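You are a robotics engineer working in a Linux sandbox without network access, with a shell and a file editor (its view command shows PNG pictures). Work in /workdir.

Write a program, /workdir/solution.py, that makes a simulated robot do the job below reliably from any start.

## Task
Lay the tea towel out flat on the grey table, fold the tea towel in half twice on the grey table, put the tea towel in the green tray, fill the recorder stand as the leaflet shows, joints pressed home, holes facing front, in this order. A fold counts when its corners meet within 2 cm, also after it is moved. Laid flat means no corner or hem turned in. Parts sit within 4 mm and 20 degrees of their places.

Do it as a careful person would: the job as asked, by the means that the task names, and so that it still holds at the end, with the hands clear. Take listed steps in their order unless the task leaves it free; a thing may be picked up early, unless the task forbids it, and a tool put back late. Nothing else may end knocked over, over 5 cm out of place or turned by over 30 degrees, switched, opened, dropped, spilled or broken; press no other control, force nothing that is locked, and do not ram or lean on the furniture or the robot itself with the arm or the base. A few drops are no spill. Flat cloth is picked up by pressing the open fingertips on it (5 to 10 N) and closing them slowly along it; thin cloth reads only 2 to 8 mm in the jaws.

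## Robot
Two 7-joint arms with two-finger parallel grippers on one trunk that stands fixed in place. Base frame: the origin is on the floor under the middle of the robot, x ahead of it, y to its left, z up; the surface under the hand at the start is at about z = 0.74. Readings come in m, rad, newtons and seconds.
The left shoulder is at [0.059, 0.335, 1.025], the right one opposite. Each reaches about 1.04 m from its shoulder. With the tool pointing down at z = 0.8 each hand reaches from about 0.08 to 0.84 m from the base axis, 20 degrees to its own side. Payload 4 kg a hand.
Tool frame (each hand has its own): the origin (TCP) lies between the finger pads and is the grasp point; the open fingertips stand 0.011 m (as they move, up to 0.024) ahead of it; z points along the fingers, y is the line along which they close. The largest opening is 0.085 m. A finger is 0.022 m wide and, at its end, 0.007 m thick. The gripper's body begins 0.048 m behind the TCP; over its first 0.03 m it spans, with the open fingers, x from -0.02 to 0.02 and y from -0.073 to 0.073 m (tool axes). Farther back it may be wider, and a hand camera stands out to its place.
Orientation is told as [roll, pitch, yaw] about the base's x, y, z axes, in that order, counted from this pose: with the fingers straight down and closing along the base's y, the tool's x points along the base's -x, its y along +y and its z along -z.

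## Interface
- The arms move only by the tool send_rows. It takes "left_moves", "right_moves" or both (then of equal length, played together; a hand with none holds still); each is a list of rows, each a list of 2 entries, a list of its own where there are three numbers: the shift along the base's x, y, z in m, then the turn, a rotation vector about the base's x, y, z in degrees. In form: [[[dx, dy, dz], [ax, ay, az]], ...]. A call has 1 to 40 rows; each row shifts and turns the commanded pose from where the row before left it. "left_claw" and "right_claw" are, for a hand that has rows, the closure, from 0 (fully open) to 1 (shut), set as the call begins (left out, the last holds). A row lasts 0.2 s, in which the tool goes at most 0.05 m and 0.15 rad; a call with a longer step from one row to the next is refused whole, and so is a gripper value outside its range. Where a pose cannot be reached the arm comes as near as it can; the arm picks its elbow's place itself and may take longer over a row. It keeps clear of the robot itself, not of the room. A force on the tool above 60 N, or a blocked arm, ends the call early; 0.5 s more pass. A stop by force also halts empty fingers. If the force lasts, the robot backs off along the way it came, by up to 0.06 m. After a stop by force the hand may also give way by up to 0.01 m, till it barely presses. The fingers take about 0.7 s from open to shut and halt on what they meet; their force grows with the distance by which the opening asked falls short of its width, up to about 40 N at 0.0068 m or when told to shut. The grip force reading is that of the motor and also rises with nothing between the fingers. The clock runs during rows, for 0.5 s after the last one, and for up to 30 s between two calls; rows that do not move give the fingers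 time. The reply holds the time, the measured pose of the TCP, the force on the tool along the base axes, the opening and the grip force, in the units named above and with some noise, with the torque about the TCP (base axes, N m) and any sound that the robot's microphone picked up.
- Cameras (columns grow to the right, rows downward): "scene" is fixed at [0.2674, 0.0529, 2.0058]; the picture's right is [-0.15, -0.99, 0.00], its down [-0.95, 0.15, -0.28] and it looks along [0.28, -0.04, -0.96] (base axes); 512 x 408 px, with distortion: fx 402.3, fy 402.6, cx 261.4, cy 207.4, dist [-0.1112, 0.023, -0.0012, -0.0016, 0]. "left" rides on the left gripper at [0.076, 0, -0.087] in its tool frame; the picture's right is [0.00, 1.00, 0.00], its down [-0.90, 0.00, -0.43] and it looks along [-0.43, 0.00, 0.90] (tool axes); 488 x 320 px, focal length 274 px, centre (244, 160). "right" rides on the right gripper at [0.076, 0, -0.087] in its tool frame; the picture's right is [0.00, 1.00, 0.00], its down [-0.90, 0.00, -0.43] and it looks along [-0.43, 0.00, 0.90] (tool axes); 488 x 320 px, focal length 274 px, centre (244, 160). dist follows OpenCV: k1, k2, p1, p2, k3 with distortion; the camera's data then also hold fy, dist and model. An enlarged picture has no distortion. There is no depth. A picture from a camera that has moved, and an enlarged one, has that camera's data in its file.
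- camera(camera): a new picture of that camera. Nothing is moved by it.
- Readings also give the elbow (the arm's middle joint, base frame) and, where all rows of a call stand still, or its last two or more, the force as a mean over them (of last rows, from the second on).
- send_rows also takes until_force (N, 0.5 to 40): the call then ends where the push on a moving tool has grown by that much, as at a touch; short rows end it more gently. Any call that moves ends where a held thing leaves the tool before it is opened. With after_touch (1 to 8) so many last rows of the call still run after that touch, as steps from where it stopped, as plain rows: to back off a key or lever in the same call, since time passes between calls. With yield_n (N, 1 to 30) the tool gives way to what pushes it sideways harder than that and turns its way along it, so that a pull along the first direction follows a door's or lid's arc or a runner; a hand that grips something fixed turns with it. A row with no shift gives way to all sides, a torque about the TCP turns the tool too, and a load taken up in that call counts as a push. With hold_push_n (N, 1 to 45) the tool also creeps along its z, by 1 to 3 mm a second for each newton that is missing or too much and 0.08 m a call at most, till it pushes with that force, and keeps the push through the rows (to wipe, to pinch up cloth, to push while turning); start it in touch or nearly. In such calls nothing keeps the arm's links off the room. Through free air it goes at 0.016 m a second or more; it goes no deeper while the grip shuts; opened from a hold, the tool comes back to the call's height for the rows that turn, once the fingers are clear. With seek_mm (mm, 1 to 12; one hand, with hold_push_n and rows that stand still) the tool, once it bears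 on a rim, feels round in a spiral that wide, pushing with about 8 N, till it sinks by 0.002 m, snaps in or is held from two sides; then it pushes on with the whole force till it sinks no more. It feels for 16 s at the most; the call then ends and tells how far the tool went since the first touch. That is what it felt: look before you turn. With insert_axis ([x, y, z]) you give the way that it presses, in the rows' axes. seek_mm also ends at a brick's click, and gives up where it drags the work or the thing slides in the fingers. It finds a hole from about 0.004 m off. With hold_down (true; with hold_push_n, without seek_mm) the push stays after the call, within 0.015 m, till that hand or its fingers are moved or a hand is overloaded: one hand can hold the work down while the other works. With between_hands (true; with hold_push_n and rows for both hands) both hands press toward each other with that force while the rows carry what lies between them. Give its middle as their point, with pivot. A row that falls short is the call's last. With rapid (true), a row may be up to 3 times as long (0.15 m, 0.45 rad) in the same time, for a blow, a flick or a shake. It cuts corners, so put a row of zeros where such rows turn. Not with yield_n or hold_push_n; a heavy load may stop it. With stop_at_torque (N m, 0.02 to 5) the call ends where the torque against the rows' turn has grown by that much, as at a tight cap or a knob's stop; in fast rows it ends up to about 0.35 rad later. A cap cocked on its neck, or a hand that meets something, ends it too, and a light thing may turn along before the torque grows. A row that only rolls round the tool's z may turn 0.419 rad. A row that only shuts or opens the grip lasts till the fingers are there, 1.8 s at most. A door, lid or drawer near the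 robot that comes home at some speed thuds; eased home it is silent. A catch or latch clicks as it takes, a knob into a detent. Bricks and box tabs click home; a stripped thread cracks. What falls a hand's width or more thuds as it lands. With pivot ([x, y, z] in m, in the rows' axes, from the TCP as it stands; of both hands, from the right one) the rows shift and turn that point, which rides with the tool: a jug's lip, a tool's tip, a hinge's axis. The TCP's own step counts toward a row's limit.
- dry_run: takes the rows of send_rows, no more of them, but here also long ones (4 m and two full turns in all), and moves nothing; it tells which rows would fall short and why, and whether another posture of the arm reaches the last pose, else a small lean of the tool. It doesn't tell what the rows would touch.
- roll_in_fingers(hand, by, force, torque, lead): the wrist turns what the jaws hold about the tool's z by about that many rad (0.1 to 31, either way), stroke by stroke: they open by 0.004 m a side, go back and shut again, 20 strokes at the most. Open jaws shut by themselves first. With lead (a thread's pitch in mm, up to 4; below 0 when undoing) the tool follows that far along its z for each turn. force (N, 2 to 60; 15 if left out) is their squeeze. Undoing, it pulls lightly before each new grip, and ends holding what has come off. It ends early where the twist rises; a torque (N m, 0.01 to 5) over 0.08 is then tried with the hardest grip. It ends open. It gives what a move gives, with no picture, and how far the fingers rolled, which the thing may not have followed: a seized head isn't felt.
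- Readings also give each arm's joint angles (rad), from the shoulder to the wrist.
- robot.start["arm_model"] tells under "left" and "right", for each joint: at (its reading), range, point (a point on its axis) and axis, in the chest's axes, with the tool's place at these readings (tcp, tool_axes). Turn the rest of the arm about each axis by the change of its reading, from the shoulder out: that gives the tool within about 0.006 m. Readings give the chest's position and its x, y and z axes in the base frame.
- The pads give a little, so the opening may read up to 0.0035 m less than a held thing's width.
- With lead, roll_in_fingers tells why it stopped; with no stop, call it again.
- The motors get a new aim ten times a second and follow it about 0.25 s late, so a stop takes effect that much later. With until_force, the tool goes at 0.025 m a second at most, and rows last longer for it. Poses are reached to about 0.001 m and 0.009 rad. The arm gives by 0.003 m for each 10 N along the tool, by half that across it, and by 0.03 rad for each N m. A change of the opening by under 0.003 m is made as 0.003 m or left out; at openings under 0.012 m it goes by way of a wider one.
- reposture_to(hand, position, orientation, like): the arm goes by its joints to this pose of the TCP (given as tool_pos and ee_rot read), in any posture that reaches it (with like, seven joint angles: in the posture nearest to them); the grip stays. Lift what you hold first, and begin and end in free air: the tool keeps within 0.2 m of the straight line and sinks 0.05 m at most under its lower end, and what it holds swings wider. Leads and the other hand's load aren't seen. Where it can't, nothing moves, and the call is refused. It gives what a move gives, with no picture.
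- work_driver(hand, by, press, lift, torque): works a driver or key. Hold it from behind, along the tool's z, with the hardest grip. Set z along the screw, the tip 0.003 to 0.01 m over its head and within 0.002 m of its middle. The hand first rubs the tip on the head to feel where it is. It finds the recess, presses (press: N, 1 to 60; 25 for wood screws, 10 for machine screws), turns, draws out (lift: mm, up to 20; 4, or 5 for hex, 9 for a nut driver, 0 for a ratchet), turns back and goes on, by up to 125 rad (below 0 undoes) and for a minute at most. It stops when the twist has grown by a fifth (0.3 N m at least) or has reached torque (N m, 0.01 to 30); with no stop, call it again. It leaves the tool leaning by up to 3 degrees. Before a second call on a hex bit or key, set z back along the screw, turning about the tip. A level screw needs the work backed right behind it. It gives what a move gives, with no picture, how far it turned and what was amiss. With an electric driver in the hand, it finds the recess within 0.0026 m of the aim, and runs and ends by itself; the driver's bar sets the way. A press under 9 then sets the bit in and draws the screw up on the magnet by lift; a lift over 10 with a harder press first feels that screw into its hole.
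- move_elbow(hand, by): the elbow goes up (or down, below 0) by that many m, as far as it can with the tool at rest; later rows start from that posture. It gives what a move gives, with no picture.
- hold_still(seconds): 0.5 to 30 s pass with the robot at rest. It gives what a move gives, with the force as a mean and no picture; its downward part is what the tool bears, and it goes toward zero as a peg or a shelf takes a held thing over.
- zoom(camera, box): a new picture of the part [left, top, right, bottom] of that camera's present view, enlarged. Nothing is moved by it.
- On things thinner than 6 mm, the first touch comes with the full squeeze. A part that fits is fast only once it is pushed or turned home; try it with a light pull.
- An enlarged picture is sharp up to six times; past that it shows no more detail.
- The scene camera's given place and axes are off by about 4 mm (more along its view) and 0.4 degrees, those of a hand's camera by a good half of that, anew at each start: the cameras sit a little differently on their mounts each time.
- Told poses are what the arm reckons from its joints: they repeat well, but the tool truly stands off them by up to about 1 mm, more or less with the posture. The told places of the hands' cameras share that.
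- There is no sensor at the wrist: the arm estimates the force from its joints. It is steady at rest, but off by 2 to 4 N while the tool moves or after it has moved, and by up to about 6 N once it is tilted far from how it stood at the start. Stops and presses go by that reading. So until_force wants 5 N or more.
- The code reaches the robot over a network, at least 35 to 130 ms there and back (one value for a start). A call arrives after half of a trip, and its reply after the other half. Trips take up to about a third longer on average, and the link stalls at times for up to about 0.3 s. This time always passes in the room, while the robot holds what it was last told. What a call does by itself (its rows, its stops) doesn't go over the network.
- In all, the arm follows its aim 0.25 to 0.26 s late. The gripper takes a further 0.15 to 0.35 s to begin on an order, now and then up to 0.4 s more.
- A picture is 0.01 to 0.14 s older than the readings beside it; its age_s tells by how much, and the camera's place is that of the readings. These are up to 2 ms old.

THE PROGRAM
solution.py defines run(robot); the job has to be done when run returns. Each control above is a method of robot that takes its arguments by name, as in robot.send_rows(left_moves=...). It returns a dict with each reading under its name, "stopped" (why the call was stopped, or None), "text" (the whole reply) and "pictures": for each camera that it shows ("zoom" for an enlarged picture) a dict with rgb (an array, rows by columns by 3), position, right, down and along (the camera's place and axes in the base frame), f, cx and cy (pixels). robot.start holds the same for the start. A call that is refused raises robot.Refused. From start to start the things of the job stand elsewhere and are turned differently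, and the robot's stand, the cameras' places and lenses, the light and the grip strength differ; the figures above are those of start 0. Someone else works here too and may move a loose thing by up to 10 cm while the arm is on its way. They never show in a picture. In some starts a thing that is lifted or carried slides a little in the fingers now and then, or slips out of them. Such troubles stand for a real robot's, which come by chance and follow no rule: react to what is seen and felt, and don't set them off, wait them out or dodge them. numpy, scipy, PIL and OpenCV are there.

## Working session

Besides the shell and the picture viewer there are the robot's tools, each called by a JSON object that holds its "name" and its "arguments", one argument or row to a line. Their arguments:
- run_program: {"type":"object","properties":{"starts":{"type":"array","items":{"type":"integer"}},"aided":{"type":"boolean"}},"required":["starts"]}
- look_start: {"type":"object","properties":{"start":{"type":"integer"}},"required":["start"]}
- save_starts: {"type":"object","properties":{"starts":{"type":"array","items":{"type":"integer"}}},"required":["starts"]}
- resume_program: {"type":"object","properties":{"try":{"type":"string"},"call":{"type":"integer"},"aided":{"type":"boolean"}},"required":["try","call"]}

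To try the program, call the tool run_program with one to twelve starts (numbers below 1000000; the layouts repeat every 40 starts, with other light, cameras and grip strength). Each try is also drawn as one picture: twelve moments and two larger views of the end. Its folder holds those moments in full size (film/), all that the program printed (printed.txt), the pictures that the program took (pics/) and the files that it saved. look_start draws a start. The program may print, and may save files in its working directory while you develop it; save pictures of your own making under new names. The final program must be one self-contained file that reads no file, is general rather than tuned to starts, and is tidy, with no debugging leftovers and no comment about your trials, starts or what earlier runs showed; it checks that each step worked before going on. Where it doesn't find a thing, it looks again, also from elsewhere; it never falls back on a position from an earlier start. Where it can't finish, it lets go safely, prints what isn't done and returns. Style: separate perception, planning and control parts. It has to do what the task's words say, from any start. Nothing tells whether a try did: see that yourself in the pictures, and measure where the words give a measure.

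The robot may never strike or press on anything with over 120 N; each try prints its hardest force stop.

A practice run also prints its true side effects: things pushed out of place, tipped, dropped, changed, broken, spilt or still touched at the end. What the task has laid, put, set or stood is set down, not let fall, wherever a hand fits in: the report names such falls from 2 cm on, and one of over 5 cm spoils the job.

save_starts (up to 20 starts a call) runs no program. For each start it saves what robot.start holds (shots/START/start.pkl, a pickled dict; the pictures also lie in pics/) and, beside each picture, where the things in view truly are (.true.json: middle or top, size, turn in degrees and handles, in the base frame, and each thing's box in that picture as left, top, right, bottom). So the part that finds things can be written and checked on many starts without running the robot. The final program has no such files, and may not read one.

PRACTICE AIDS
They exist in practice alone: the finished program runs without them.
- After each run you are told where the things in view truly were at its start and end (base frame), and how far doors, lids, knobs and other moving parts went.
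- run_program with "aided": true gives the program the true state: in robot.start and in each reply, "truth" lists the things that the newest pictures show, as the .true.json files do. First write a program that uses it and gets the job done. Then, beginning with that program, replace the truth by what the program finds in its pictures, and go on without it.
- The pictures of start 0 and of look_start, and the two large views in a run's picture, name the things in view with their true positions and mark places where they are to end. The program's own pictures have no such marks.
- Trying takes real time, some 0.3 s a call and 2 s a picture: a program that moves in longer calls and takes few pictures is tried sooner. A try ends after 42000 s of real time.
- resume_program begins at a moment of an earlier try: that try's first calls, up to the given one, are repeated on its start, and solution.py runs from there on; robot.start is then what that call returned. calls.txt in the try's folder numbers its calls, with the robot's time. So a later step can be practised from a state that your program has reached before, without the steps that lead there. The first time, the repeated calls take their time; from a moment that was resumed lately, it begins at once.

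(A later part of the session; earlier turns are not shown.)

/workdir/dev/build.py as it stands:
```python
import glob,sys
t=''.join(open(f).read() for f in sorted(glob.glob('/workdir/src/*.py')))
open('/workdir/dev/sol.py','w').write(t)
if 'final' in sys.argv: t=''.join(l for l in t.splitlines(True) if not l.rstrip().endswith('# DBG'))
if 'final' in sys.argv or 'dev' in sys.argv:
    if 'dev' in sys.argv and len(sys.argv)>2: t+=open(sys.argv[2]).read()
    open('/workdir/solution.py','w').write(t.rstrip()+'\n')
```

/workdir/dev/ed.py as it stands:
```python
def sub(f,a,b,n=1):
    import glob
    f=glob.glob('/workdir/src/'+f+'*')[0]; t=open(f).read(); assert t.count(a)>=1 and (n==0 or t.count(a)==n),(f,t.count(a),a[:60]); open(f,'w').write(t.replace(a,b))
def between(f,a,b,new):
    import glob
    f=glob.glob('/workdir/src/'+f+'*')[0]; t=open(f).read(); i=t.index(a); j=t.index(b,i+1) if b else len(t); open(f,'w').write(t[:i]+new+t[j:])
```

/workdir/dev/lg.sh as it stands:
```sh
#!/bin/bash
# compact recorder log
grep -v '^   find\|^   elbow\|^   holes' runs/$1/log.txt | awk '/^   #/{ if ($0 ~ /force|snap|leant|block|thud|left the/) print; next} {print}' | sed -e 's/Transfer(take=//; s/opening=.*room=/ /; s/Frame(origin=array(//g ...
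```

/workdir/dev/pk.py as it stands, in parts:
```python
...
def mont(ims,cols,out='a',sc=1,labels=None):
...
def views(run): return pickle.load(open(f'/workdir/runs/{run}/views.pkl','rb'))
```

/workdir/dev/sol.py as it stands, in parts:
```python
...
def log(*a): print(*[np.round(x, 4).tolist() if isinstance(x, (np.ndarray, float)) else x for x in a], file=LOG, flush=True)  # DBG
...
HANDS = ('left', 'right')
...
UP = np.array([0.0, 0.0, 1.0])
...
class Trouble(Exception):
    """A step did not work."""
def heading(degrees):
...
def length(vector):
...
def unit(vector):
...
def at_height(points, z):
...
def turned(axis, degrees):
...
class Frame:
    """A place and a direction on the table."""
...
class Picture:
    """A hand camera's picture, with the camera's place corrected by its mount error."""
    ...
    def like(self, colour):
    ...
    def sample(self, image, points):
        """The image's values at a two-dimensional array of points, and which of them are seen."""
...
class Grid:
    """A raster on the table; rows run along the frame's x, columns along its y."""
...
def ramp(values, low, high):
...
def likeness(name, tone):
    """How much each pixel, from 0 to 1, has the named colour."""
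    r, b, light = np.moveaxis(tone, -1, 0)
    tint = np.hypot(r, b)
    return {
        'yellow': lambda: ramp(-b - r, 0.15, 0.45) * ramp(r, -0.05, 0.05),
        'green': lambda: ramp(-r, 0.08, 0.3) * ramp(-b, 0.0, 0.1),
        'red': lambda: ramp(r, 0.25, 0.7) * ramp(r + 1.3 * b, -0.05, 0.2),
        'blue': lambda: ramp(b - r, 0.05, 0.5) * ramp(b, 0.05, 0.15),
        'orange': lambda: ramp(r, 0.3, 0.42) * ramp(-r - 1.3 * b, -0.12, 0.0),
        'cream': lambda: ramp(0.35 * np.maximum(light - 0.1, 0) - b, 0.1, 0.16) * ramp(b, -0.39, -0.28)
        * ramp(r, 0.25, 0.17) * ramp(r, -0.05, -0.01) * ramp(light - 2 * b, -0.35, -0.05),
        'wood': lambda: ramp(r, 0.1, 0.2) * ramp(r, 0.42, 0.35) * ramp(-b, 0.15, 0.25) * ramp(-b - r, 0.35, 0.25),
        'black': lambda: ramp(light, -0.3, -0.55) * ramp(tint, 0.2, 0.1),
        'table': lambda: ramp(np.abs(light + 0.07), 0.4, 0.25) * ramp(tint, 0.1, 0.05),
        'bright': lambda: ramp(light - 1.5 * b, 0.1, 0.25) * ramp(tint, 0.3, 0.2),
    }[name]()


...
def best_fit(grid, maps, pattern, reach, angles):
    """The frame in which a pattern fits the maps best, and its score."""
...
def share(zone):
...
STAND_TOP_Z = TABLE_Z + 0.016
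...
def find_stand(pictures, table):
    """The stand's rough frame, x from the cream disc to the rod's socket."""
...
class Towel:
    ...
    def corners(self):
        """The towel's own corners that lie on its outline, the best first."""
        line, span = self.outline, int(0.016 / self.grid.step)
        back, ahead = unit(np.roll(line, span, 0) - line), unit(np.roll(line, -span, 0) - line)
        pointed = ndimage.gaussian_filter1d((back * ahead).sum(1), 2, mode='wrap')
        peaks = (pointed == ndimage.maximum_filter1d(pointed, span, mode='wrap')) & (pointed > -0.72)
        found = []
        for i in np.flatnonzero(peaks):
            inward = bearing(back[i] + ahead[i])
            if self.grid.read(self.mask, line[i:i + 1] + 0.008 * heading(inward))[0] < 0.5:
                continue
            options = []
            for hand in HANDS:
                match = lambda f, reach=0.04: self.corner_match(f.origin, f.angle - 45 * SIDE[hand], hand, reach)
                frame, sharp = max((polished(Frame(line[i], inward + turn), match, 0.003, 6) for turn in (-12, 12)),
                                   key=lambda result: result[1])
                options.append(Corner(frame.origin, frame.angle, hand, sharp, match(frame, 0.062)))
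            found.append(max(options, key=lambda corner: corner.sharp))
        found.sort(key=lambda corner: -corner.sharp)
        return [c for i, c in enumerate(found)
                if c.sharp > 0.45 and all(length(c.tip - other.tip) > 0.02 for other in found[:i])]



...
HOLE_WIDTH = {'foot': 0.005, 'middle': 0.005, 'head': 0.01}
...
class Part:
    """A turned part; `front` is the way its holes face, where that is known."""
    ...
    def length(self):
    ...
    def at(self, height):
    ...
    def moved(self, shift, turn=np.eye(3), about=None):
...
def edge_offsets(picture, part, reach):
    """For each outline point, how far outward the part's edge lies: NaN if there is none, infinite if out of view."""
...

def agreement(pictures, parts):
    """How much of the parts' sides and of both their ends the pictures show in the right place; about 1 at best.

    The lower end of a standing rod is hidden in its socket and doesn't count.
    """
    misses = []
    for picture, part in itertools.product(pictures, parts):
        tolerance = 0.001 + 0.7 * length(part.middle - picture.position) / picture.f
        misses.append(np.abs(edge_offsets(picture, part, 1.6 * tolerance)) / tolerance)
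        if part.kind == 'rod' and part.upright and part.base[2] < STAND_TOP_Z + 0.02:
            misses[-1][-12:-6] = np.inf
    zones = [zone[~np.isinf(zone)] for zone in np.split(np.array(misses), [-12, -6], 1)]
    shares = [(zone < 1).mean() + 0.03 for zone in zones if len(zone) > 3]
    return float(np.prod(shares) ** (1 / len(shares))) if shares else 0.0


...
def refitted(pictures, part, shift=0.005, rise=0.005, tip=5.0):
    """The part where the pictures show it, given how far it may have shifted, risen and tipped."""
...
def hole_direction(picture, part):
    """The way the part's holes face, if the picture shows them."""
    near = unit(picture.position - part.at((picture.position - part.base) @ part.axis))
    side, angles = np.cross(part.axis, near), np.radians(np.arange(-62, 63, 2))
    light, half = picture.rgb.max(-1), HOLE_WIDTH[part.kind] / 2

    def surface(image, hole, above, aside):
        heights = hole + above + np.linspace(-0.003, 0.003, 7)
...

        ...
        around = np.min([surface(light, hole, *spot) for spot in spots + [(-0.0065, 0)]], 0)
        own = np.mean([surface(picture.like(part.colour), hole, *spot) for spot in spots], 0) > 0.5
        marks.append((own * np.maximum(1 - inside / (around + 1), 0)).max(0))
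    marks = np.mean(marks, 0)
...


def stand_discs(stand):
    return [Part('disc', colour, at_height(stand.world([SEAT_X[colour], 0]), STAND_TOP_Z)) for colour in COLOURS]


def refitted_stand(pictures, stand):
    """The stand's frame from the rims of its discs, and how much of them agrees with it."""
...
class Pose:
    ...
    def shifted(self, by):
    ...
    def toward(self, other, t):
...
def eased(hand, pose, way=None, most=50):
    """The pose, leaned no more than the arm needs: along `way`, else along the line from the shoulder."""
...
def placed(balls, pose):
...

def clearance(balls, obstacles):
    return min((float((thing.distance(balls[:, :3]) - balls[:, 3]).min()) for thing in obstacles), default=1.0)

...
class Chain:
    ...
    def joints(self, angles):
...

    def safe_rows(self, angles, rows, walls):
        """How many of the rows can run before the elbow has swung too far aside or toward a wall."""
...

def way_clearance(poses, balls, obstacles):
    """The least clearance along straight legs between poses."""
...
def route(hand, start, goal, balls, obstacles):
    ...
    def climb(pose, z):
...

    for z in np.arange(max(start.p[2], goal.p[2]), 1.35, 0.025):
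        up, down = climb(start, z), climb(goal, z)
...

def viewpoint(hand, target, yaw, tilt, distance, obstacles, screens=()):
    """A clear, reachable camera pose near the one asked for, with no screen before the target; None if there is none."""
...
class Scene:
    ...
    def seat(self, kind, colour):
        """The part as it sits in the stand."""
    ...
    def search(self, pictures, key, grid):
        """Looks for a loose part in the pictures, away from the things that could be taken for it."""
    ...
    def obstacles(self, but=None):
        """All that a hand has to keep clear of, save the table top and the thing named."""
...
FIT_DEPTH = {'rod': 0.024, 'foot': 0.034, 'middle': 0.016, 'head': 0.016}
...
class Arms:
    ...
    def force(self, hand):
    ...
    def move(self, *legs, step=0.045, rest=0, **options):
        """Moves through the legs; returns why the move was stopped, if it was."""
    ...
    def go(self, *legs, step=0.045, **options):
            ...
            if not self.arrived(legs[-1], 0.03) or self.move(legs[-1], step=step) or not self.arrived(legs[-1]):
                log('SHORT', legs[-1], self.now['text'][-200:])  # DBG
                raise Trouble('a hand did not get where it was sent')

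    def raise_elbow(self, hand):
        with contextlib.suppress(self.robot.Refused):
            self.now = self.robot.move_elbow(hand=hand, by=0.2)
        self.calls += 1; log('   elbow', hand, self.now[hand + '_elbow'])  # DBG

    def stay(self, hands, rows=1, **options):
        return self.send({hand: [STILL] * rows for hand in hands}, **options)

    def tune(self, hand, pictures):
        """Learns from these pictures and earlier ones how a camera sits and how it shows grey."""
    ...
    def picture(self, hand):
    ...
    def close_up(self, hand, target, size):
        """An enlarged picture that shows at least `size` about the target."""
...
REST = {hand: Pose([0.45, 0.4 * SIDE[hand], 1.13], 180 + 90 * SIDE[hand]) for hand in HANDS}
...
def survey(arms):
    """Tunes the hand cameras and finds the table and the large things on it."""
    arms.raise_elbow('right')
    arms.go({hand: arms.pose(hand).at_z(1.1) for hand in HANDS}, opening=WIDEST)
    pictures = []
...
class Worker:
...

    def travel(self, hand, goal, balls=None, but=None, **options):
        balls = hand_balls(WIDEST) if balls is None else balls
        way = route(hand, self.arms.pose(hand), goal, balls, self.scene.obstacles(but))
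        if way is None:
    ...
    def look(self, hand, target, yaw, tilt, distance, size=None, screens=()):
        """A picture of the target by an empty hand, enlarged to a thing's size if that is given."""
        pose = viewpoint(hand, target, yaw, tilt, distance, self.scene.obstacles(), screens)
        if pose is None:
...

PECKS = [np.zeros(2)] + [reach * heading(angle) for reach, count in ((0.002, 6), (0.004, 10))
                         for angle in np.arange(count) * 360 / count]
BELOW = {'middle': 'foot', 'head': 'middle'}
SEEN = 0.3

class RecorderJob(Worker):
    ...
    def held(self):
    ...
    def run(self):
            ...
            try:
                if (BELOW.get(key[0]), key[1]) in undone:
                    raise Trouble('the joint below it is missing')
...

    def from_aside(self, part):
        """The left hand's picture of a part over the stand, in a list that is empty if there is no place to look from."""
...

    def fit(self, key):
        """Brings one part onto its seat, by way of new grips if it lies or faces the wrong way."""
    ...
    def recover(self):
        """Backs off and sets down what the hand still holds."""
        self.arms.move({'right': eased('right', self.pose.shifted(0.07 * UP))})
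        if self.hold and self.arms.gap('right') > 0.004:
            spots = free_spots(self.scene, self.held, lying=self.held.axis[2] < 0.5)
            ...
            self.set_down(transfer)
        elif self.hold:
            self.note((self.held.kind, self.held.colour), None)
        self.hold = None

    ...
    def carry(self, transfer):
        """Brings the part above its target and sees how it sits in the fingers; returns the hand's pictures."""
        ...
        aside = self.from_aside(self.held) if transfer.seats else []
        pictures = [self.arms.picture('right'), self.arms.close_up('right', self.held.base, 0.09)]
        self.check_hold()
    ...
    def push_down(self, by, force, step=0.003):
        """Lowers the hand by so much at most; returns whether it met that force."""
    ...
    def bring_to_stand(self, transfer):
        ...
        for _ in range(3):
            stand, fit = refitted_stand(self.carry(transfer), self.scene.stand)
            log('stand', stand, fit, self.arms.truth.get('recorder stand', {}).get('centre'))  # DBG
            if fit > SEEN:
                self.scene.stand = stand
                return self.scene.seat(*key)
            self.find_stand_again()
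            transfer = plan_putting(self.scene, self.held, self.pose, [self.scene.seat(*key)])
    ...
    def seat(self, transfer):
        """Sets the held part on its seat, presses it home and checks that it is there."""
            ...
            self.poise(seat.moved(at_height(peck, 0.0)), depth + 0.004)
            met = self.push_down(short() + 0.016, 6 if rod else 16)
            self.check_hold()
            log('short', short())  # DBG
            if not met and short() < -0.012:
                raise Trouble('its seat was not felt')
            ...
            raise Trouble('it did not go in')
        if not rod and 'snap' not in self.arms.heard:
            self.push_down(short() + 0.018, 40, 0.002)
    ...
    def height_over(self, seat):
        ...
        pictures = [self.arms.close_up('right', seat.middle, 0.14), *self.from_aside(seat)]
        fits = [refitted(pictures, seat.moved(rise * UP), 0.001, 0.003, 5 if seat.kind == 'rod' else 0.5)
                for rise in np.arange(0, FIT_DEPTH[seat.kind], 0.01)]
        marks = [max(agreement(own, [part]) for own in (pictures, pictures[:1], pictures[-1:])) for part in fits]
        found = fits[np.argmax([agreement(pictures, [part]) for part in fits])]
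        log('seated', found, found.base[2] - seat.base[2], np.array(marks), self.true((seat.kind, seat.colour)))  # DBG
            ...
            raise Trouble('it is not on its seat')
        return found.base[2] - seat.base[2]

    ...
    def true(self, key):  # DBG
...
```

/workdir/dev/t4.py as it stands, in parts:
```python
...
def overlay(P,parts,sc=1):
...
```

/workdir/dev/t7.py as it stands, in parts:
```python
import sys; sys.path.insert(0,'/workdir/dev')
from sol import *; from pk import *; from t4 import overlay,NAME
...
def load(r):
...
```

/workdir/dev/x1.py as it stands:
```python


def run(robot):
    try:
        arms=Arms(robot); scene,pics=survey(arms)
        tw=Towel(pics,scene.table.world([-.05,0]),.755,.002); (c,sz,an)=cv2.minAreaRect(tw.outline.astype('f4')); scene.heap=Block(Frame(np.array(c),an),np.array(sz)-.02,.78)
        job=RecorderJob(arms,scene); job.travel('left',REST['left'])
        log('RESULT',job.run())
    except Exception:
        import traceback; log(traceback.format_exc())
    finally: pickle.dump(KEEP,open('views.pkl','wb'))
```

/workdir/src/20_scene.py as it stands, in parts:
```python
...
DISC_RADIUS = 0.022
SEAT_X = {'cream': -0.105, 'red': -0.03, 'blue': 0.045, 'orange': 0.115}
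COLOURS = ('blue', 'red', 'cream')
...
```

```bash
cd /workdir && cat $(ls -d runs/* | tail -1)/log.txt | sed 's/0\././g; s/, / /g; s/F\[[^]]*\]//' | cut -c1-330
```

```text
[[-3.05433 3.05433] [-2.19911 2.19911] [-3.05433 3.05433] [.03491 2.53073] [-3.05433 3.05433] [-2.04204 2.04204] [-3.05433 3.05433]]
   #1 t90 r<[.5666 -.3421 1.1074] y80 l3@42>  g.0128 e[.24 -.4 1.4]  
q [2.67 -.5 2.44 1.11 .28 1.59 -1.89] err [.01 -.01 .0 -.01 .0 .01 -.0] []
   #2 t91 r<[.5665 -.3428 1.1442] y80 l4@34>  g.0128 e[.24 -.4 1.4]  
q [2.68 -.5 2.42 1.0 .3 1.69 -1.89] err [-.0 -.01 -.02 -.01 .01 .01 -.01] []
   #3 t92 r<[.5718 -.2202 1.1453] y80 l6@47>  g.0128 e[.26 -.37 1.39]  
q [2.88 -.53 2.35 .98 .33 1.66 -2.13] err [-.02 -.01 -.06 -.0 .04 .0 -.02] []
   #4 t93 r<[.5769 -.0981 1.1456] y80 l9@55>  g.0128 e[.32 -.34 1.35]  
q [3.06 -.69 2.02 .85 .61 1.72 -2.46] err [-.09 -.08 -.34 .0 .24 .06 -.12] []
   #5 t95 r<[.5779 -.0823 1.1455] y80 l10@57>  g.0128 e[.37 -.34 1.31]  
q [3.06 -.86 1.57 .83 .98 1.86 -2.63] err [-.22 -.1 -.49 .14 .32 .12 -.1] ['right hand out of reach approached as far as the arm can: row 1 (row 1: joint 1 at its end (1 is at the shoulder); short by .025 m and .0 rad)']
   #6 t96 r<[.5641 -.0785 1.0361] y80 l10@57>  g.0128 e[.38 -.39 1.29]  
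q [2.91 -.91 1.63 1.25 .93 1.55 -2.8] err [.01 .04 .08 -.01 -.05 -.05 .03] []
   #7 t97 r<[.5602 -.076 1.0002] y80 l10@61>  g.0128 e[.39 -.4 1.28]  
q [2.9 -.95 1.65 1.33 .95 1.47 -2.83] err [.01 -.0 .01 -.02 -.01 .01 .01] []
   #8 t98 r<[.4589 .0012 1.0] y79 l8@68>  g.0128 e[.36 -.34 1.32]  
q [3.06 -.82 1.74 1.46 .82 1.39 -3.06] err [.01 .04 .07 -.01 -.06 -.04 .05] []
   #9 t99 r<[.4568 .0022 1.0] y79 l8@68>  g.0128 e[.36 -.34 1.32]  
q [3.06 -.82 1.74 1.47 .82 1.39 -3.06] err [-.25 -.05 -.04 -.02 .05 .0 .24] ['right hand out of reach approached as far as the arm can: row 1 (row 1: joint 1 7 at its end (1 is at the shoulder); short by .041 m and .017 rad)']
   #10 t100 r<[.4538 -.0329 1.0254] y103 l8@64>  g.0128 e[.36 -.38 1.32]  
q [2.95 -.82 1.59 1.5 .84 1.47 -2.66] err [-.0 .01 .01 -.0 -.01 -.01 .01] []
   #11 t102 r<[.451 -.0672 1.05] y126 l8@60>  g.0128 e[.36 -.41 1.31]  
q [2.85 -.84 1.44 1.52 .88 1.57 -2.27] err [-.0 -.0 -.0 .0 .0 -.0 -.0] []
   #12 t104 r<[.4482 -.1026 1.0751] y149 l8@54>  g.0128 e[.36 -.43 1.3]  
q [2.78 -.88 1.29 1.52 .92 1.7 -1.88] err [.01 -.0 -.0 -.0 .01 .01 -.0] []
   #13 t105 r<[.4449 -.1378 1.0997] y172 l8@49>  g.0128 e[.34 -.46 1.31]  
q [2.67 -.83 1.23 1.51 .87 1.73 -1.42] err [-.05 .08 .09 .0 -.08 -.09 .07] []
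   elbow right [.1429 -.3208 1.438]
   #15 t109 r<[.4197 -.1526 1.0997] y194 l7@41>  g.0128 e[.12 -.33 1.44]  
q [2.8 -.15 2.31 1.58 .08 1.33 -.26] err [-.17 -.02 -.2 .0 .03 .0 -.03] []
   #16 t110 r<[.3937 -.1667 1.0996] y215 l7@27>  g.0128 e[.08 -.33 1.44]  
q [2.55 -.05 2.1 1.67 .04 1.32 .15] err [-.17 -.0 -.19 .01 .01 -.01 -.02] []
   #17 t111 r<[.3678 -.1808 1.0998] y236 l7@18>  g.0128 e[.04 -.29 1.44]  
q [2.45 .1 2.14 1.74 -.08 1.34 .68] err [-.04 .01 -.03 .0 -.01 .0 .02] []
   #18 t112 r<[.3508 -.1903 1.0996] y250 l7@11>  g.0128 e[.01 -.28 1.44]  
q [2.54 .15 2.28 1.77 -.11 1.35 .98] err [.04 -.02 .02 -.0 .02 .0 -.02] []
```

```bash
cd /workdir && python - <<'E'
import pickle,numpy as np
for s in range(40):
    d=pickle.load(open(f'/workdir/shots/{s}/start.pkl','rb'))
    for h in ('left','right'):
        q=np.array(d[h+'_joint angles'])
        if abs(q[0])>1.3 or abs(q[2])>1.5 or abs(q[4])>1.2 or q[1]<0 or q[5]<0: print(s,h,q.round(2),np.round(d[h+'_tool_pos'],2),np.round(d[h+'_elbow'],2))
E
grep -m3 '#1 \|elbow' runs/031_start62/log.txt | cut -c1-220
```

```text
   elbow right [0.2001, -0.3819, 1.4181]
   elbow right [0.19, -0.353, 1.4241]
   elbow right [0.08, -0.2713, 1.4408]
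```

```bash
cd /workdir && cat > /tmp/e.py <<'E'
import sys; sys.path.insert(0,'dev')
from ed import *
between('50_','    def safe_rows(','def way_clearance(','''    def jacobian(self, angles):
        points, axes = self.joints(angles)
        return np.vstack([np.cross(axes, points[7] - points[:7]).T, axes.T])

    def safe_rows(self, angles, rows, walls):
        """How many of the rows can run before the elbow has swung too far aside or toward a wall."""
        angles = np.array(angles, float)
        for count, (shift, turn) in enumerate(rows):
            for _ in range(2):
                angles += np.linalg.pinv(self.jacobian(angles), 0.01) @ np.r_[shift, np.radians(turn)] / 2
            shoulder, elbow, wrist = self.joints(angles)[0][[1, 3, 5]]
            aside = unit(np.cross(UP, wrist - shoulder))
            swing = (elbow - shoulder) @ aside
            room, best = (clearance(np.array([[*place, 0]]), walls) for place in (elbow, elbow - swing * aside))
            if abs(swing) > 0.15 or abs(angles[2]) > 0.8 or room < min(0.11, best - 0.025):
                return count
        return len(rows)

    def untwisting(self, angles):
        """Postures, all with the same tool pose, that take the twist out of the upper arm and so raise the elbow."""
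        angles, count, postures = np.array(angles, float), int(abs(angles[2]) / 0.45) + 1, []
        step = -angles[2] / count / 10
        for _ in range(count):
            for _ in range(10):
                jacobian = self.jacobian(angles)
                angles += np.insert(np.linalg.pinv(np.delete(jacobian, 2, 1), 0.01) @ (-step * jacobian[:, 2]), 2, step)
            postures.append(angles.copy())
        return postures


''')
between('70_','    def raise_elbow(','    def stay(','''    def raise_elbow(self, hand):
        pose = dict(position=self.now[hand + '_tool_pos'], orientation=self.now[hand + '_ee_rot'])
        with contextlib.suppress(self.robot.Refused):
            for angles in self.chains[hand].untwisting(self.now[hand + '_joint angles']):
                self.calls += 1; t0 = self.now['time_s']; q0 = self.now[hand + '_joint angles']  # DBG
                self.now = self.robot.reposture_to(hand=hand, like=angles.tolist(), **pose)
                log('   elbow', hand, q0[2], angles[2], np.abs(angles - self.now[hand + '_joint angles']).max(), 'dev', length(self.chains[hand].joints((angles + q0) / 2)[0][7] - self.chains[hand].joints(angles)[0][7]), self.now['time_s'] - t0)  # DBG

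''')
sub('70_',"log('SHORT', legs[-1], self.now['text'][-200:])","log('SHORT', legs[-1], [l for l in self.now['text'].splitlines() if 'short' in l])")
sub('75_',"    arms.raise_elbow('right')\n","    for hand in HANDS:\n        arms.raise_elbow(hand)\n")
E
python /tmp/e.py; python - <<'E'
import sys; sys.path.insert(0,'dev')
from pk import *
V=views('031_start62')
print([(i,v['call']) for i,v in enumerate(V)][28:])
ids=[i for i,v in enumerate(V) if 147<v['call']<163 and v['hand']=='right'][:6]+[i for i,v in enumerate(V) if v['call']>90 and v['hand']=='left'][:2]+[i for i,v in enumerate(V) if v['call']>101 and v['hand']=='right'][:1]
mont([V[i]['rgb'] for i in ids],3,sc=.7,labels=[(i,round(V[i]['poses']['right'][1])) for i in ids])
E
```

```text
[(28, 121), (29, 143), (30, 145), (31, 148), (32, 150), (33, 152), (34, 154), (35, 156), (36, 158), (37, 160), (38, 165), (39, 166)]
(672, 1026, 3)
```

View /workdir/view/a.png

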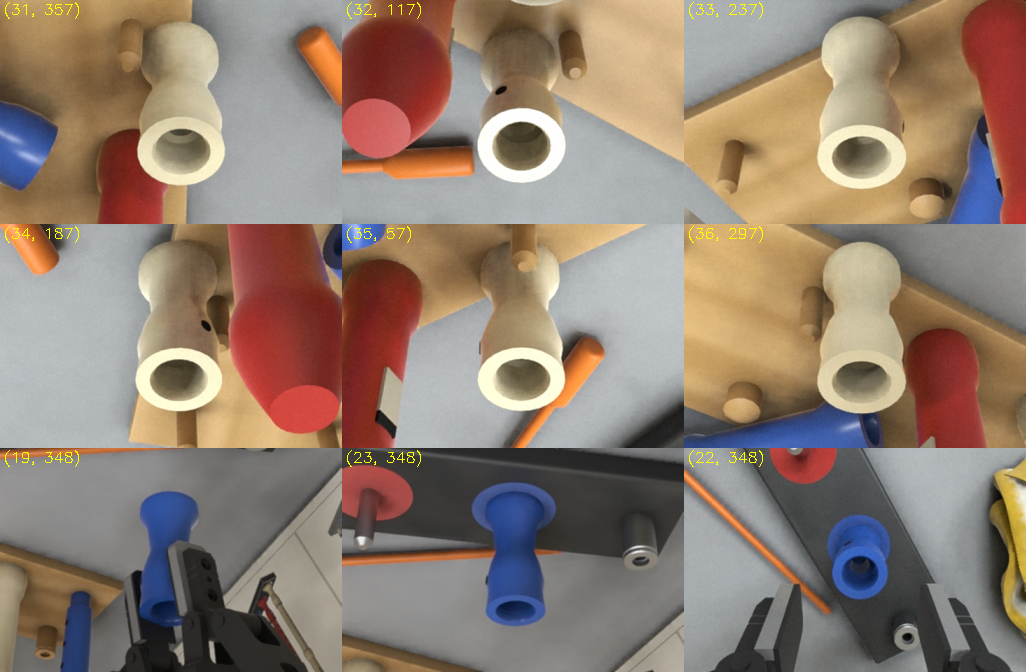

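```bash
cd /workdir && cat > /tmp/e.py <<'E'
import sys; sys.path.insert(0,'dev')
from ed import *
sub('40_',"def agreement(pictures, parts):","def agreement(pictures, parts, seated=False):")
sub('40_',"The lower end of a standing rod is hidden in its socket and doesn't count.","The lower end of a seated part, or of a rod in its socket, is hidden and doesn't count.")
sub('40_',"if part.kind == 'rod' and part.upright and part.base[2] < STAND_TOP_Z + 0.02:","if seated or (part.kind == 'rod' and part.upright and part.base[2] < STAND_TOP_Z + 0.02):")
sub('40_',"    light, half = picture.rgb.max(-1), HOLE_WIDTH[part.kind] / 2\n","    light, half = picture.rgb.max(-1), HOLE_WIDTH[part.kind] / 2\n    own = 1 - picture.like('blue') - picture.like('red') ** 3 if part.colour == 'cream' else picture.like(part.colour)\n")
sub('40_',"""        own = np.mean([surface(picture.like(part.colour), hole, *spot) for spot in spots], 0) > 0.5
        marks.append((own *""","""        unhidden = np.mean([surface(own, hole, *spot) for spot in spots], 0) > 0.5
        marks.append((unhidden *""")
sub('90_',"agreement(own, [part]) for own","agreement(own, [part], seated=True) for own")
sub('90_',"np.argmax([agreement(pictures, [part]) for part in fits])","np.argmax([agreement(pictures, [part], seated=True) for part in fits])")
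sub('90_',"met = self.push_down(short() + 0.016, 6 if rod else 16)","met = self.push_down(short() + 0.016, FIRST_PUSH[seat.kind])")
sub('90_',"if not met and short() < -0.012:","if not met and self.arms.force('right')[2] < 8:")
sub('90_',"SEEN = 0.3","FIRST_PUSH = {'rod': 6, 'foot': 40, 'middle': 16, 'head': 16}\nSEEN = 0.3")
sub('90_',"if not rod and 'snap' not in self.arms.heard:","if seat.kind in BELOW and 'snap' not in self.arms.heard:")
sub('90_',"""        self.arms.move({'right': eased('right', self.pose.shifted(0.07 * UP))})
        if self.hold and""","""        raised = eased('right', self.pose.shifted(0.06 * UP), most=10)
        if raised and raised.p[2] < 1.15:
            self.arms.move({'right': raised})
        if self.hold and""")
# a part that can't be set down ends the job instead of being dropped by the next look
sub('90_',"""                if (BELOW.get(key[0]), key[1]) in undone:""","""                if self.hold:
                    raise Trouble('the hand is not free')
                if (BELOW.get(key[0]), key[1]) in undone:""")
between('50_','    for z in np.arange(max(start.p[2]','def viewpoint(','''    walls = obstacles[:2]
    beside_wall = min(clearance(placed(balls, pose), walls) for pose in (start, goal))
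    for bulge in (0, 0.1):
        for z in np.arange(max(start.p[2], goal.p[2]), 1.35, 0.025):
            up, down = climb(start, z), climb(goal, z)
            if None in up + down:
                break
            ends = [pose.shifted([0, bulge]) for pose in (up[-1], down[-1])]
            across = [eased(hand, ends[0].toward(ends[1], t)) for t in (np.linspace(0, 1, 5) if bulge else (0.25, 0.5, 0.75))]
            level = [up[-1], *across, down[-1]]
            if None not in across and way_clearance(level, balls, obstacles[2:]) > 0.022 \\
                    and way_clearance(level, balls, walls) > min(0.022, beside_wall - 0.003):
                return [*up, *across, *down[::-1], goal]
    return None


''')
E
python /tmp/e.py; python dev/build.py dev dev/x1.py
```

```text
(no output)
```

{"name": "run_program", "arguments": {
  "starts": [62],
  "aided": true
}}

```text
start 62: the program ran to its end; ended at 276 s after 139 calls; force stops 0; side effects: recorder blue foot is still touched; picture: runs/033_start62/film.png
truly, at the start (base frame, m): tea towel middle [0.583, 0.112, 0.76], its own corners [[0.485, 0.049, 0.75], [0.53, 0.103, 0.741], [0.731, 0.066, 0.764], [0.542, 0.217, 0.742]], 27% lying open; grey table top [0.576, 0.053, 0.74], turned -91.0 degrees; towel tray top [0.57, 0.385, 0.744], turned -81.0 degrees; recorder stand middle [0.468, -0.073, 0.765], turned -73.0 degrees; cleaning rod middle [0.563, -0.347, 0.855], turned -94.0 degrees; cream foot joint middle [0.386, -0.254, 0.781], turned 56.0 degrees; red foot joint middle [0.304, -0.336, 0.781], turned -94.0 degrees; blue foot joint middle [0.309, -0.268, 0.781], turned -94.0 degrees; cream middle joint middle [0.432, -0.345, 0.835], turned -94.0 degrees; cream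 head joint middle [0.5, -0.281, 0.811], turned -94.0 degrees; red middle joint middle [0.496, -0.349, 0.835], turned -94.0 degrees; red head joint middle [0.436, -0.277, 0.811], turned -94.0 degrees; blue middle joint middle [0.564, -0.285, 0.835], turned -94.0 degrees; blue head joint middle [0.383, -0.362, 0.763], turned -50.0 degrees; drying board middle [0.434, -0.311, 0.759], turned -94.0 degrees; leaflet middle [0.77, -0.224, 0.873], turned -85.0 degrees
truly, at the end (base frame, m): tea towel middle [0.584, 0.113, 0.758], its own corners [[0.484, 0.048, 0.75], [0.53, 0.103, 0.741], [0.729, 0.066, 0.765], [0.541, 0.217, 0.742]], 28% lying open; grey table top [0.576, 0.053, 0.74], turned -91.0 degrees; towel tray top [0.57, 0.385, 0.744], turned -81.0 degrees; recorder stand middle [0.468, -0.073, 0.765], turned -73.0 degrees; cleaning rod middle [0.594, 0.024, 0.774], turned -5.0 degrees; cream foot joint middle [0.386, -0.254, 0.781], turned 56.0 degrees; red foot joint middle [0.304, -0.336, 0.781], turned -94.0 degrees; blue foot joint middle [0.501, -0.04, 0.919], turned -74.0 degrees; cream middle joint middle [0.432, -0.345, 0.835], turned -94.0 degrees; cream head joint middle [0.5, -0.281, 0.811], turned -94.0 degrees; red middle joint middle [0.496, -0.349, 0.835], turned -94.0 degrees; red head joint middle [0.437, -0.277, 0.811], turned -94.0 degrees; blue middle joint middle [0.564, -0.285, 0.835], turned -94.0 degrees; blue head joint middle [0.383, -0.362, 0.763], turned -50.0 degrees; leaflet middle [0.77, -0.224, 0.873], turned -85.0 degrees; drying board middle [0.434, -0.311, 0.759], turned -94.0 degrees
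```

```bash
cd /workdir; cat > dev/rs.py <<'E'
# one line per part of a recorder log
import sys,re,glob
for r in sys.argv[1:]:
  for f in sorted(glob.glob(f'/workdir/runs/{r}*/log.txt')):
    print('\n==',f.split('/')[-2],end=''); tb=False
    for l in open(f):
        l=l.rstrip(); n=lambda p:(re.search(p,l) or [0,'?'])[1]
        if tb or l.startswith('Traceback'): tb=True; print('\n'+l[:110] if 'File' in l or l[:1]!=' ' else '',end=''); continue
        s=''
        if l.startswith('FIT'): w=re.findall(r"'(\w+)'",l); s='\n'+w[1][0]+w[0][0]+':'
        elif l.startswith('inspect'): s='i'+n(r'\] ([\d.]{1,4})')
        elif l.startswith('plan'): s='' if 'seats=True' in l else 'REGRIP' if 'Transfer' in l else 'NOPLAN'
        elif l.startswith('hover'): s='h'+n(r'hover ([\d.]{1,4})')
        elif l.startswith('in hand'): v=eval(n(r'(\[.*?\])')); s=f'H({v[0]*1e3:.0f},{v[2]*1e3:.0f})'+n(r'\] ([\d.]{1,4})')
        elif l.startswith('stand F'): s='s'+n(r'\)\) ([\d.]{1,4})')
        elif l.startswith('short'): s=f'd{float(l.split()[1])*1e3:.0f}'
        elif l.startswith('seated'): s='S'+n(r'\] (-?[\d.e-]+) \[')+' '+n(r'\d \[([\d.]{1,4})')+' '+n(r"'T', (.*)\)").replace(', ',' ')+' want'+n(r'front (\S+)\]')
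        elif l.startswith(('TROUBLE','SHORT','PRESS','RESULT')): s=l[:170]
        elif l.startswith('   #'): s=' '.join(re.findall('snap|thud|leant|blocked|left the',l)); last=l
        if s: print(s.replace('0.','.'),end=' ')
    print(last[:16])
E
python dev/rs.py 033; grep elbow runs/033_start62/log.txt | cut -c1-100 | awk 'NR%4==1' | head -12; grep -c elbow runs/033_start62/log.txt
```

```text
== 033_start62
or: i.98 i.98 h.93 H(2,-0).57 s1.03 d25 d25 d25 d25 d25 d-0 S.022 .06 [.572 -.046 .861] 4 177.0 wantNone TROUBLE it is not on its seat 
or: i.98 i.94 h.85 H(-21,-4).51 s.99 d-1 S-.0001 .40 [.594 .024 .774] 99 -95.0 wantNone 
bf: i.90 h.28 SHORT {'left': <[.4171, .1255, 1.0277] y297 l30@-63>} ['left hand out of reach, approached as far as the arm can: row 9 (row 9: the arm would meet the other arm; short  TROUBLE a hand did not get where it was sent SHORT {'right': <[.3405, .0808, .8712] y117 l30@-63>} ['right hand out of reach, approached as far as the arm can: row 2 (row 2: the arm would meet the other arm; shor RESULT ['the blue foot is not in the stand (a hand did not get where it was sent)', 'the red foot is not in the stand (the hand is not free)', 'the cream foot is not in t    #139 t276 r<[
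   elbow left -0.661 -0.3305 0.0225 dev 0.0021 1.5
   elbow right -0.457 0.0 0.035 dev 0.0055 1.8
   elbow right 0.393 0.0 0.017 dev 0.0034 1.7
   elbow right 0.391 -0.0 0.003 dev 0.0015 1.7
14
```

```bash
cd /workdir && dev/lg.sh 033_start62 170 | grep -v '^mount\|score' | sed -n '5,32p' | grep -v '^short\|^FIT'; python - <<'E'
import sys; sys.path.insert(0,'dev')
from pk import *
V=views('033_start62')
print([(i,v['call'],v['hand'][0]) for i,v in enumerate(V)][12:])
ids=[15,17,18,19]
mont([V[i]['rgb'] for i in ids],2,sc=.9,labels=ids)
E
```

```text
plan <[.5662 -.3411 .949] y80 l2@111> put=<[.5781 -.0387 .956] y80 l6@80>  .014 seats=True)
hover .9347 [orange rod [.5634 -.3474 .8543] tilt 4.2@64 front None] ('T' [.563 -.347 .855] 4 176.0)
in hand [.0018 .0 -.0005] .5798 1 [orange rod [.5813 -.0167 .926] tilt .4@13 front None] ('T' [.581 -.016 .926] 1 176.0)
stand [ .4688 -.0733]) (18.1069)) 1.03 [.468 -.073 .765]
   #55 t113 r<[.5775 -.0369 .98] y80 l6@78> F[-1.9 1.0 -1.7] g.0128 6   F
   #60 t118 r<[.5808 -.0381 .9799] y80 l6@82> F[1.1 -.2 .0] g.0128 6   F
   #63 t121 r<[.5783 -.0352 .9799] y80 l6@79> F[-.2 -.4 -1.7] g.0128 6   F
   #66 t124 r<[.5769 -.0384 .9799] y80 l7@80> F[.2 -.2 -.1] g.0128 6   F
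   #69 t127 r<[.5764 -.0368 .9799] y80 l6@80> F[.6 -.2 .0] g.0128 6   F
   #72 t132 r<[.5759 -.0387 .9548] y80 l6@79> F[-.5 .3 .5] g.0128 6   F
seated [orange rod [.5772 -.0375 .8829] tilt 2.6@55 front None] .022 [.0682 .0682 .155] ('T' [.572 -.046 .861] 4 177.0)
TROUBLE it is not on its seat
inspect [orange rod [.5716 -.0457 .8602] tilt 4.5@-119 front None] .9875 ('T' [.572 -.046 .861] 4 177.0)
inspect [orange rod [.5726 -.0458 .8601] tilt 4.5@-116 front None] .943 ('T' [.572 -.046 .861] 4 177.0)
plan <[.5694 -.0519 .9549] y80 l2@-64> put=<[.5783 -.0371 .956] y80 l6@-100>  .014 seats=True)
hover .8563 [orange rod [.5724 -.046 .8601] tilt 4.5@-116 front None] ('T' [.572 -.046 .861] 4 177.0)
in hand [-.0206 .0 -.0037] .5144 1 [orange rod [.584 -.0061 .9248] tilt 5.9@-102 front None] ('T' [.583 -.016 .925] 0 177.0)
stand [ .4683 -.0726]) (17.2039)) .9961 [.468 -.073 .765]
   #119 t233 r<[.5784 -.0375 .9549] y80 l12@-100> F[-.4 .8 -.6] g.0128 6   F
seated [orange rod [.5782 -.0387 .8608] tilt 1.8@28 front None] -.0001 [.4084 .1507 .1552] ('T' [.594 .024 .774] 99 -95.0)
[(12, 36, 'r'), (13, 41, 'r'), (14, 43, 'r'), (15, 49, 'l'), (16, 51, 'r'), (17, 52, 'r'), (18, 75, 'r'), (19, 77, 'l'), (20, 81, 'r'), (21, 83, 'r'), (22, 85, 'r'), (23, 90, 'r'), (24, 93, 'r'), (25, 95, 'r'), (26, 97, 'r'), (27, 99, 'r'), (28, 101, 'r'), (29, 103, 'r'), (30, 105, 'r'), (31, 111, 'l'), (32, 113, 'r'), (33, 114, 'r'), (34, 122, 'r'), (35, 124, 'l'), (36, 129, 'r'), (37, 132, 'r')]
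(576, 878, 3)
```

View /workdir/view/a.png

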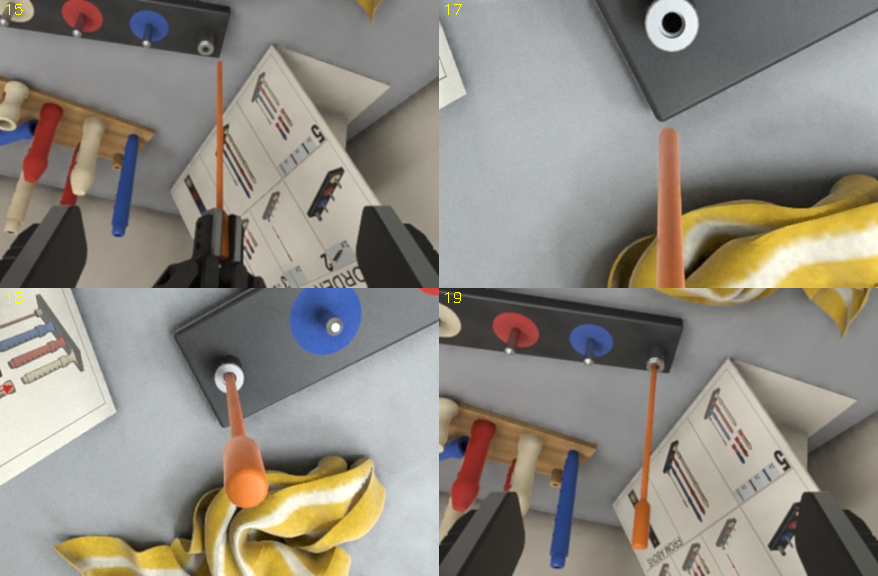

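```bash
cd /workdir && cat > /tmp/t.py <<'E'
import sys; sys.path.insert(0,'/workdir/dev')
from t7 import *
V=views('033_start62'); P=lambda i:Picture(V[i],V[i]['mount'],V[i]['grey'])
t=V[33]['truth']['cleaning rod']; part=Part('rod','orange',np.array(t['centre'])-UP*.105); part=refitted([P(31),P(32),P(33)],part,.001,.0002,1); print(part)
ims=[]
for i in (31,32,33):
    p=P(i); o=edge_offsets(p,part,.002); print(''.join('-' if np.isinf(x) else 'n' if np.isnan(x) else 'X' if abs(x)<.0013 else 'o' for x in o),p.sample(p.tones,part.at([[.004,.03,.1]]))[0].round(2).tolist())
    ims+=[overlay(p,[part]),np.dstack([p.like('orange')*255]*3).astype('u1')]
mont(ims[::2]+ims[1::2],3,sc=.7)
E
python /tmp/t.py | sed 's/\(\.[0-9][0-9]\)[0-9]*/\1/g'
```

```text
[orange rod [0.58, -0.01, 0.92] tilt 0.2@-176 front None]
XXXXXXoXXXnnXXXXXXXXXXXXooooooXXnnnn [[[0.57, -0.62, -0.52], [0.58, -0.69, -0.5], [0.60, -0.86, -0.46]]]
nnnnXXXXX-XXnnnnXXXXX-XXnnnnnnXXXXXX [[[0.41, -0.23, -0.5], [0.44, -0.23, -0.46], [0.50, -0.41, -0.56]]]
XnnXXXX-----XXnXXXX-----nXnnXX------ [[[0.43, -0.27, -0.49], [0.41, -0.25, -0.41], [0.52, -0.37, -0.58]]]
(448, 1026, 3)
```

View /workdir/view/a.png

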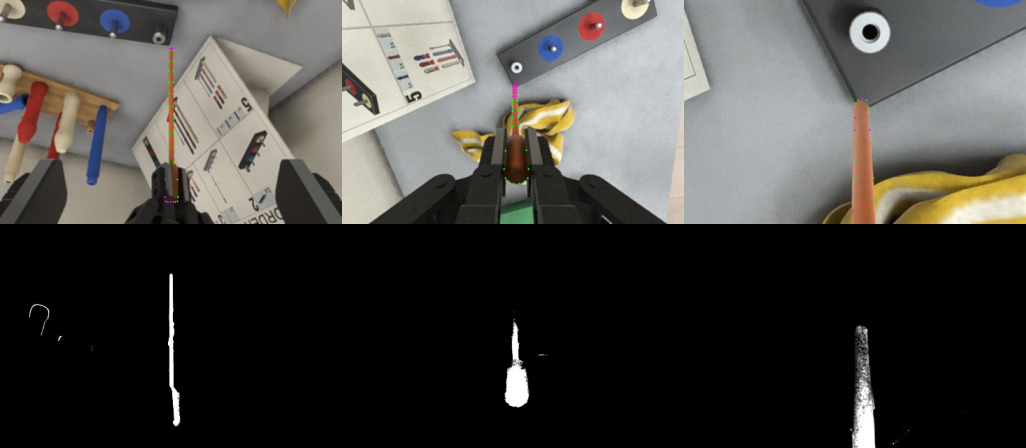

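```bash
cd /workdir && cat > /tmp/e.py <<'E'
import sys; sys.path.insert(0,'dev')
from ed import *
sub('20_',"ramp(r, 0.3, 0.42) * ramp(-r - 1.3 * b, -0.12, 0.0)","np.maximum(ramp(r, 0.3, 0.42), ramp(r + 0.6 * b, 0.1, 0.18)) * ramp(-b - 0.33 * r, 0.0, 0.05)")
sub('40_',"def stand_discs(",'''def socket_place(picture, near):
    """The middle of the rod's socket, a bright ring round a dark bore."""
    grid = Grid(Frame(near[:2], 0), (0.032, 0.032), 0.00025)
    light = picture.sample(picture.rgb.mean(-1), at_height(grid.points, STAND_TOP_Z + 0.0245))[0]
    band = lambda x, y, inner, outer: share((np.hypot(x, y) >= inner) & (np.hypot(x, y) < outer))
    pattern = lambda x, y: [band(x, y, 0.0035, 0.008) - band(x, y, 0, 0.0035) - 0.3 * band(x, y, 0.008, 0.01)]
    found = best_fit(grid, [light], pattern, 0.011, [0])[0].origin
    log('socket', found - near[:2])  # DBG
    return at_height(found, near[2]) if length(found - near[:2]) < 0.005 else near


def refitted_on_seat(pictures, seat, highest):
    """The part that stands on the seat, or up to so much above it; a rod leans in its socket."""
    leans = [turned(at_height(heading(angle), 0.0), 4) for angle in range(0, 360, 45)] if seat.kind == 'rod' else []
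    starts = [seat.moved(rise * UP) for rise in np.arange(0, highest, 0.01)] + [seat.moved(0, lean, seat.base) for lean in leans]
    return max((refitted(pictures, start, 0.001, 0.003, 0.5) for start in starts),
               key=lambda part: agreement(pictures, [part], seated=True))


def stand_discs(''')
between('90_',"        fits = [refitted(pictures, seat.moved","        return found.base[2] - seat",'''        found = refitted_on_seat(pictures, seat, FIT_DEPTH[seat.kind])
        marks = [agreement(own, [found], seated=True) for own in (pictures, pictures[:1], pictures[-1:])]
        log('seated', found, found.base[2] - seat.base[2], np.array(marks), self.true((seat.kind, seat.colour)))  # DBG
        if max(marks) < SEEN:
            raise Trouble('it is not on its seat')
''')
sub('90_',"self.arms.close_up('right', self.held.base, 0.09)","self.arms.close_up('right', (self.held.base + transfer.target.base) / 2, 0.11)")
sub('90_',"            stand, fit = refitted_stand(self.carry(transfer), self.scene.stand)\n","            pictures = self.carry(transfer)\n            stand, fit = refitted_stand(pictures, self.scene.stand)\n")
sub('90_',"                return self.scene.seat(*key)\n","                seat = self.scene.seat(*key)\n                return replace(seat, base=socket_place(pictures[-1], seat.base)) if seat.kind == 'rod' else seat\n")
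sub('90_',"((0.002, 6), (0.004, 10))","((0.0015, 6), (0.003, 12))")
sub('50_',"def clearance(",'''class OtherHand:
    """The hand that stays where it is, with the margin that the robot keeps from it."""

    def __init__(self, pose):
        self.balls = placed(np.array([(0, 0, z, 0.085) for z in np.arange(-0.33, 0, 0.05)] + [(0.06, 0, -0.1, 0.07)]), pose)

    def distance(self, points):
        return (np.linalg.norm(points[:, None] - self.balls[:, :3], axis=2) - self.balls[:, 3]).min(1)


def clearance(''')
sub('00_',"UP = np","OTHER = {'left': 'right', 'right': 'left'}\nUP = np")
sub('75_',"    def travel(",'''    def obstacles(self, hand, but=None):
        return self.scene.obstacles(but) + [OtherHand(self.arms.pose(OTHER[hand]))]

    def travel(''')
sub('75_',"balls, self.scene.obstacles(but))","balls, self.obstacles(hand, but))")
sub('75_',"distance, self.scene.obstacles(), screens)","distance, self.obstacles(hand), screens)")
between('90_',"    def from_aside(","    def fit(",'''    def look_on(self, *view):
        """The left hand's picture, in a list that is empty if there is no place to look from."""
        picture = None
        with contextlib.suppress(Trouble):
            picture = self.look('left', *view)
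        self.travel('left', REST['left'])
        return [picture] if picture else []

    def from_aside(self, part):
        return self.look_on(part.middle, self.scene.stand.angle + 280, 55, 0.36, part.length + 0.05)

    def find_stand_again(self):
        pictures = self.look_on(at_height(self.scene.stand.origin, STAND_TOP_Z), 280, 40, 0.5) + [self.arms.picture('right')]
        self.scene.stand = find_stand(pictures, self.scene.table) or self.scene.stand

''')
E
python /tmp/e.py; python dev/build.py dev dev/x1.py; cat > /tmp/t.py <<'E'
import sys; sys.path.insert(0,'/workdir/dev')
from t7 import *
V=views('033_start62'); P=lambda i:Picture(V[i],V[i]['mount'],V[i]['grey'])
seat=Part('rod','orange',np.array([.578,-.0377,.756]))
for i in (16,17,32,33,15): print(socket_place(P(i),seat.base))
for ids in ((18,19),(34,35)):
  pp=[P(i) for i in ids]; f=refitted_on_seat(pp,seat,.024); print(f,[agreement(o,[f],True) for o in (pp,pp[:1],pp[1:])])
E
python /tmp/t.py;  python dev/t8.py 028_start35 029_start76 030_start51| cut -c1-40
```

```text
[ 0.575125 -0.039575  0.756   ]
[ 0.575125 -0.039825  0.756   ]
[ 0.574875 -0.039575  0.756   ]
[ 0.575125 -0.039825  0.756   ]
[ 0.574125 -0.039575  0.756   ]
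[orange rod [0.5726, -0.0462, 0.86] tilt 4.3@-109 front None] [0.9741372994916423, 0.9593984857948519, 0.987454640308438]
[orange rod [0.578, -0.038, 0.8592] tilt 0.3@-1 front None] [0.32525575221327924, 0.3741535902419073, 0.1613656992327951]
028_start35 or 0 [0.92 0.92] bm 1 [0.61 
029_start76 or 0 [0.97 0.96] bm 1 [0.64 
  LYING [red foot [0.4306, -0.4862, 0.75
  cf 1 [0.77 0.31] 
030_start51 or 1 [0.84 0.84] bm 2 [0.49 
(320, 976, 3)
```

```bash
cd /workdir && sed -i "s/'orange': 0.115}/'orange': 0.112}/" src/20_scene.py && sed -i "s/if max(marks) < SEEN:/if max(marks) < SEEN * (1.7 if seat.kind == 'rod' else 1):/" src/90_recorder.py && python dev/build.py dev dev/x1.py
```

```text
(no output)
```

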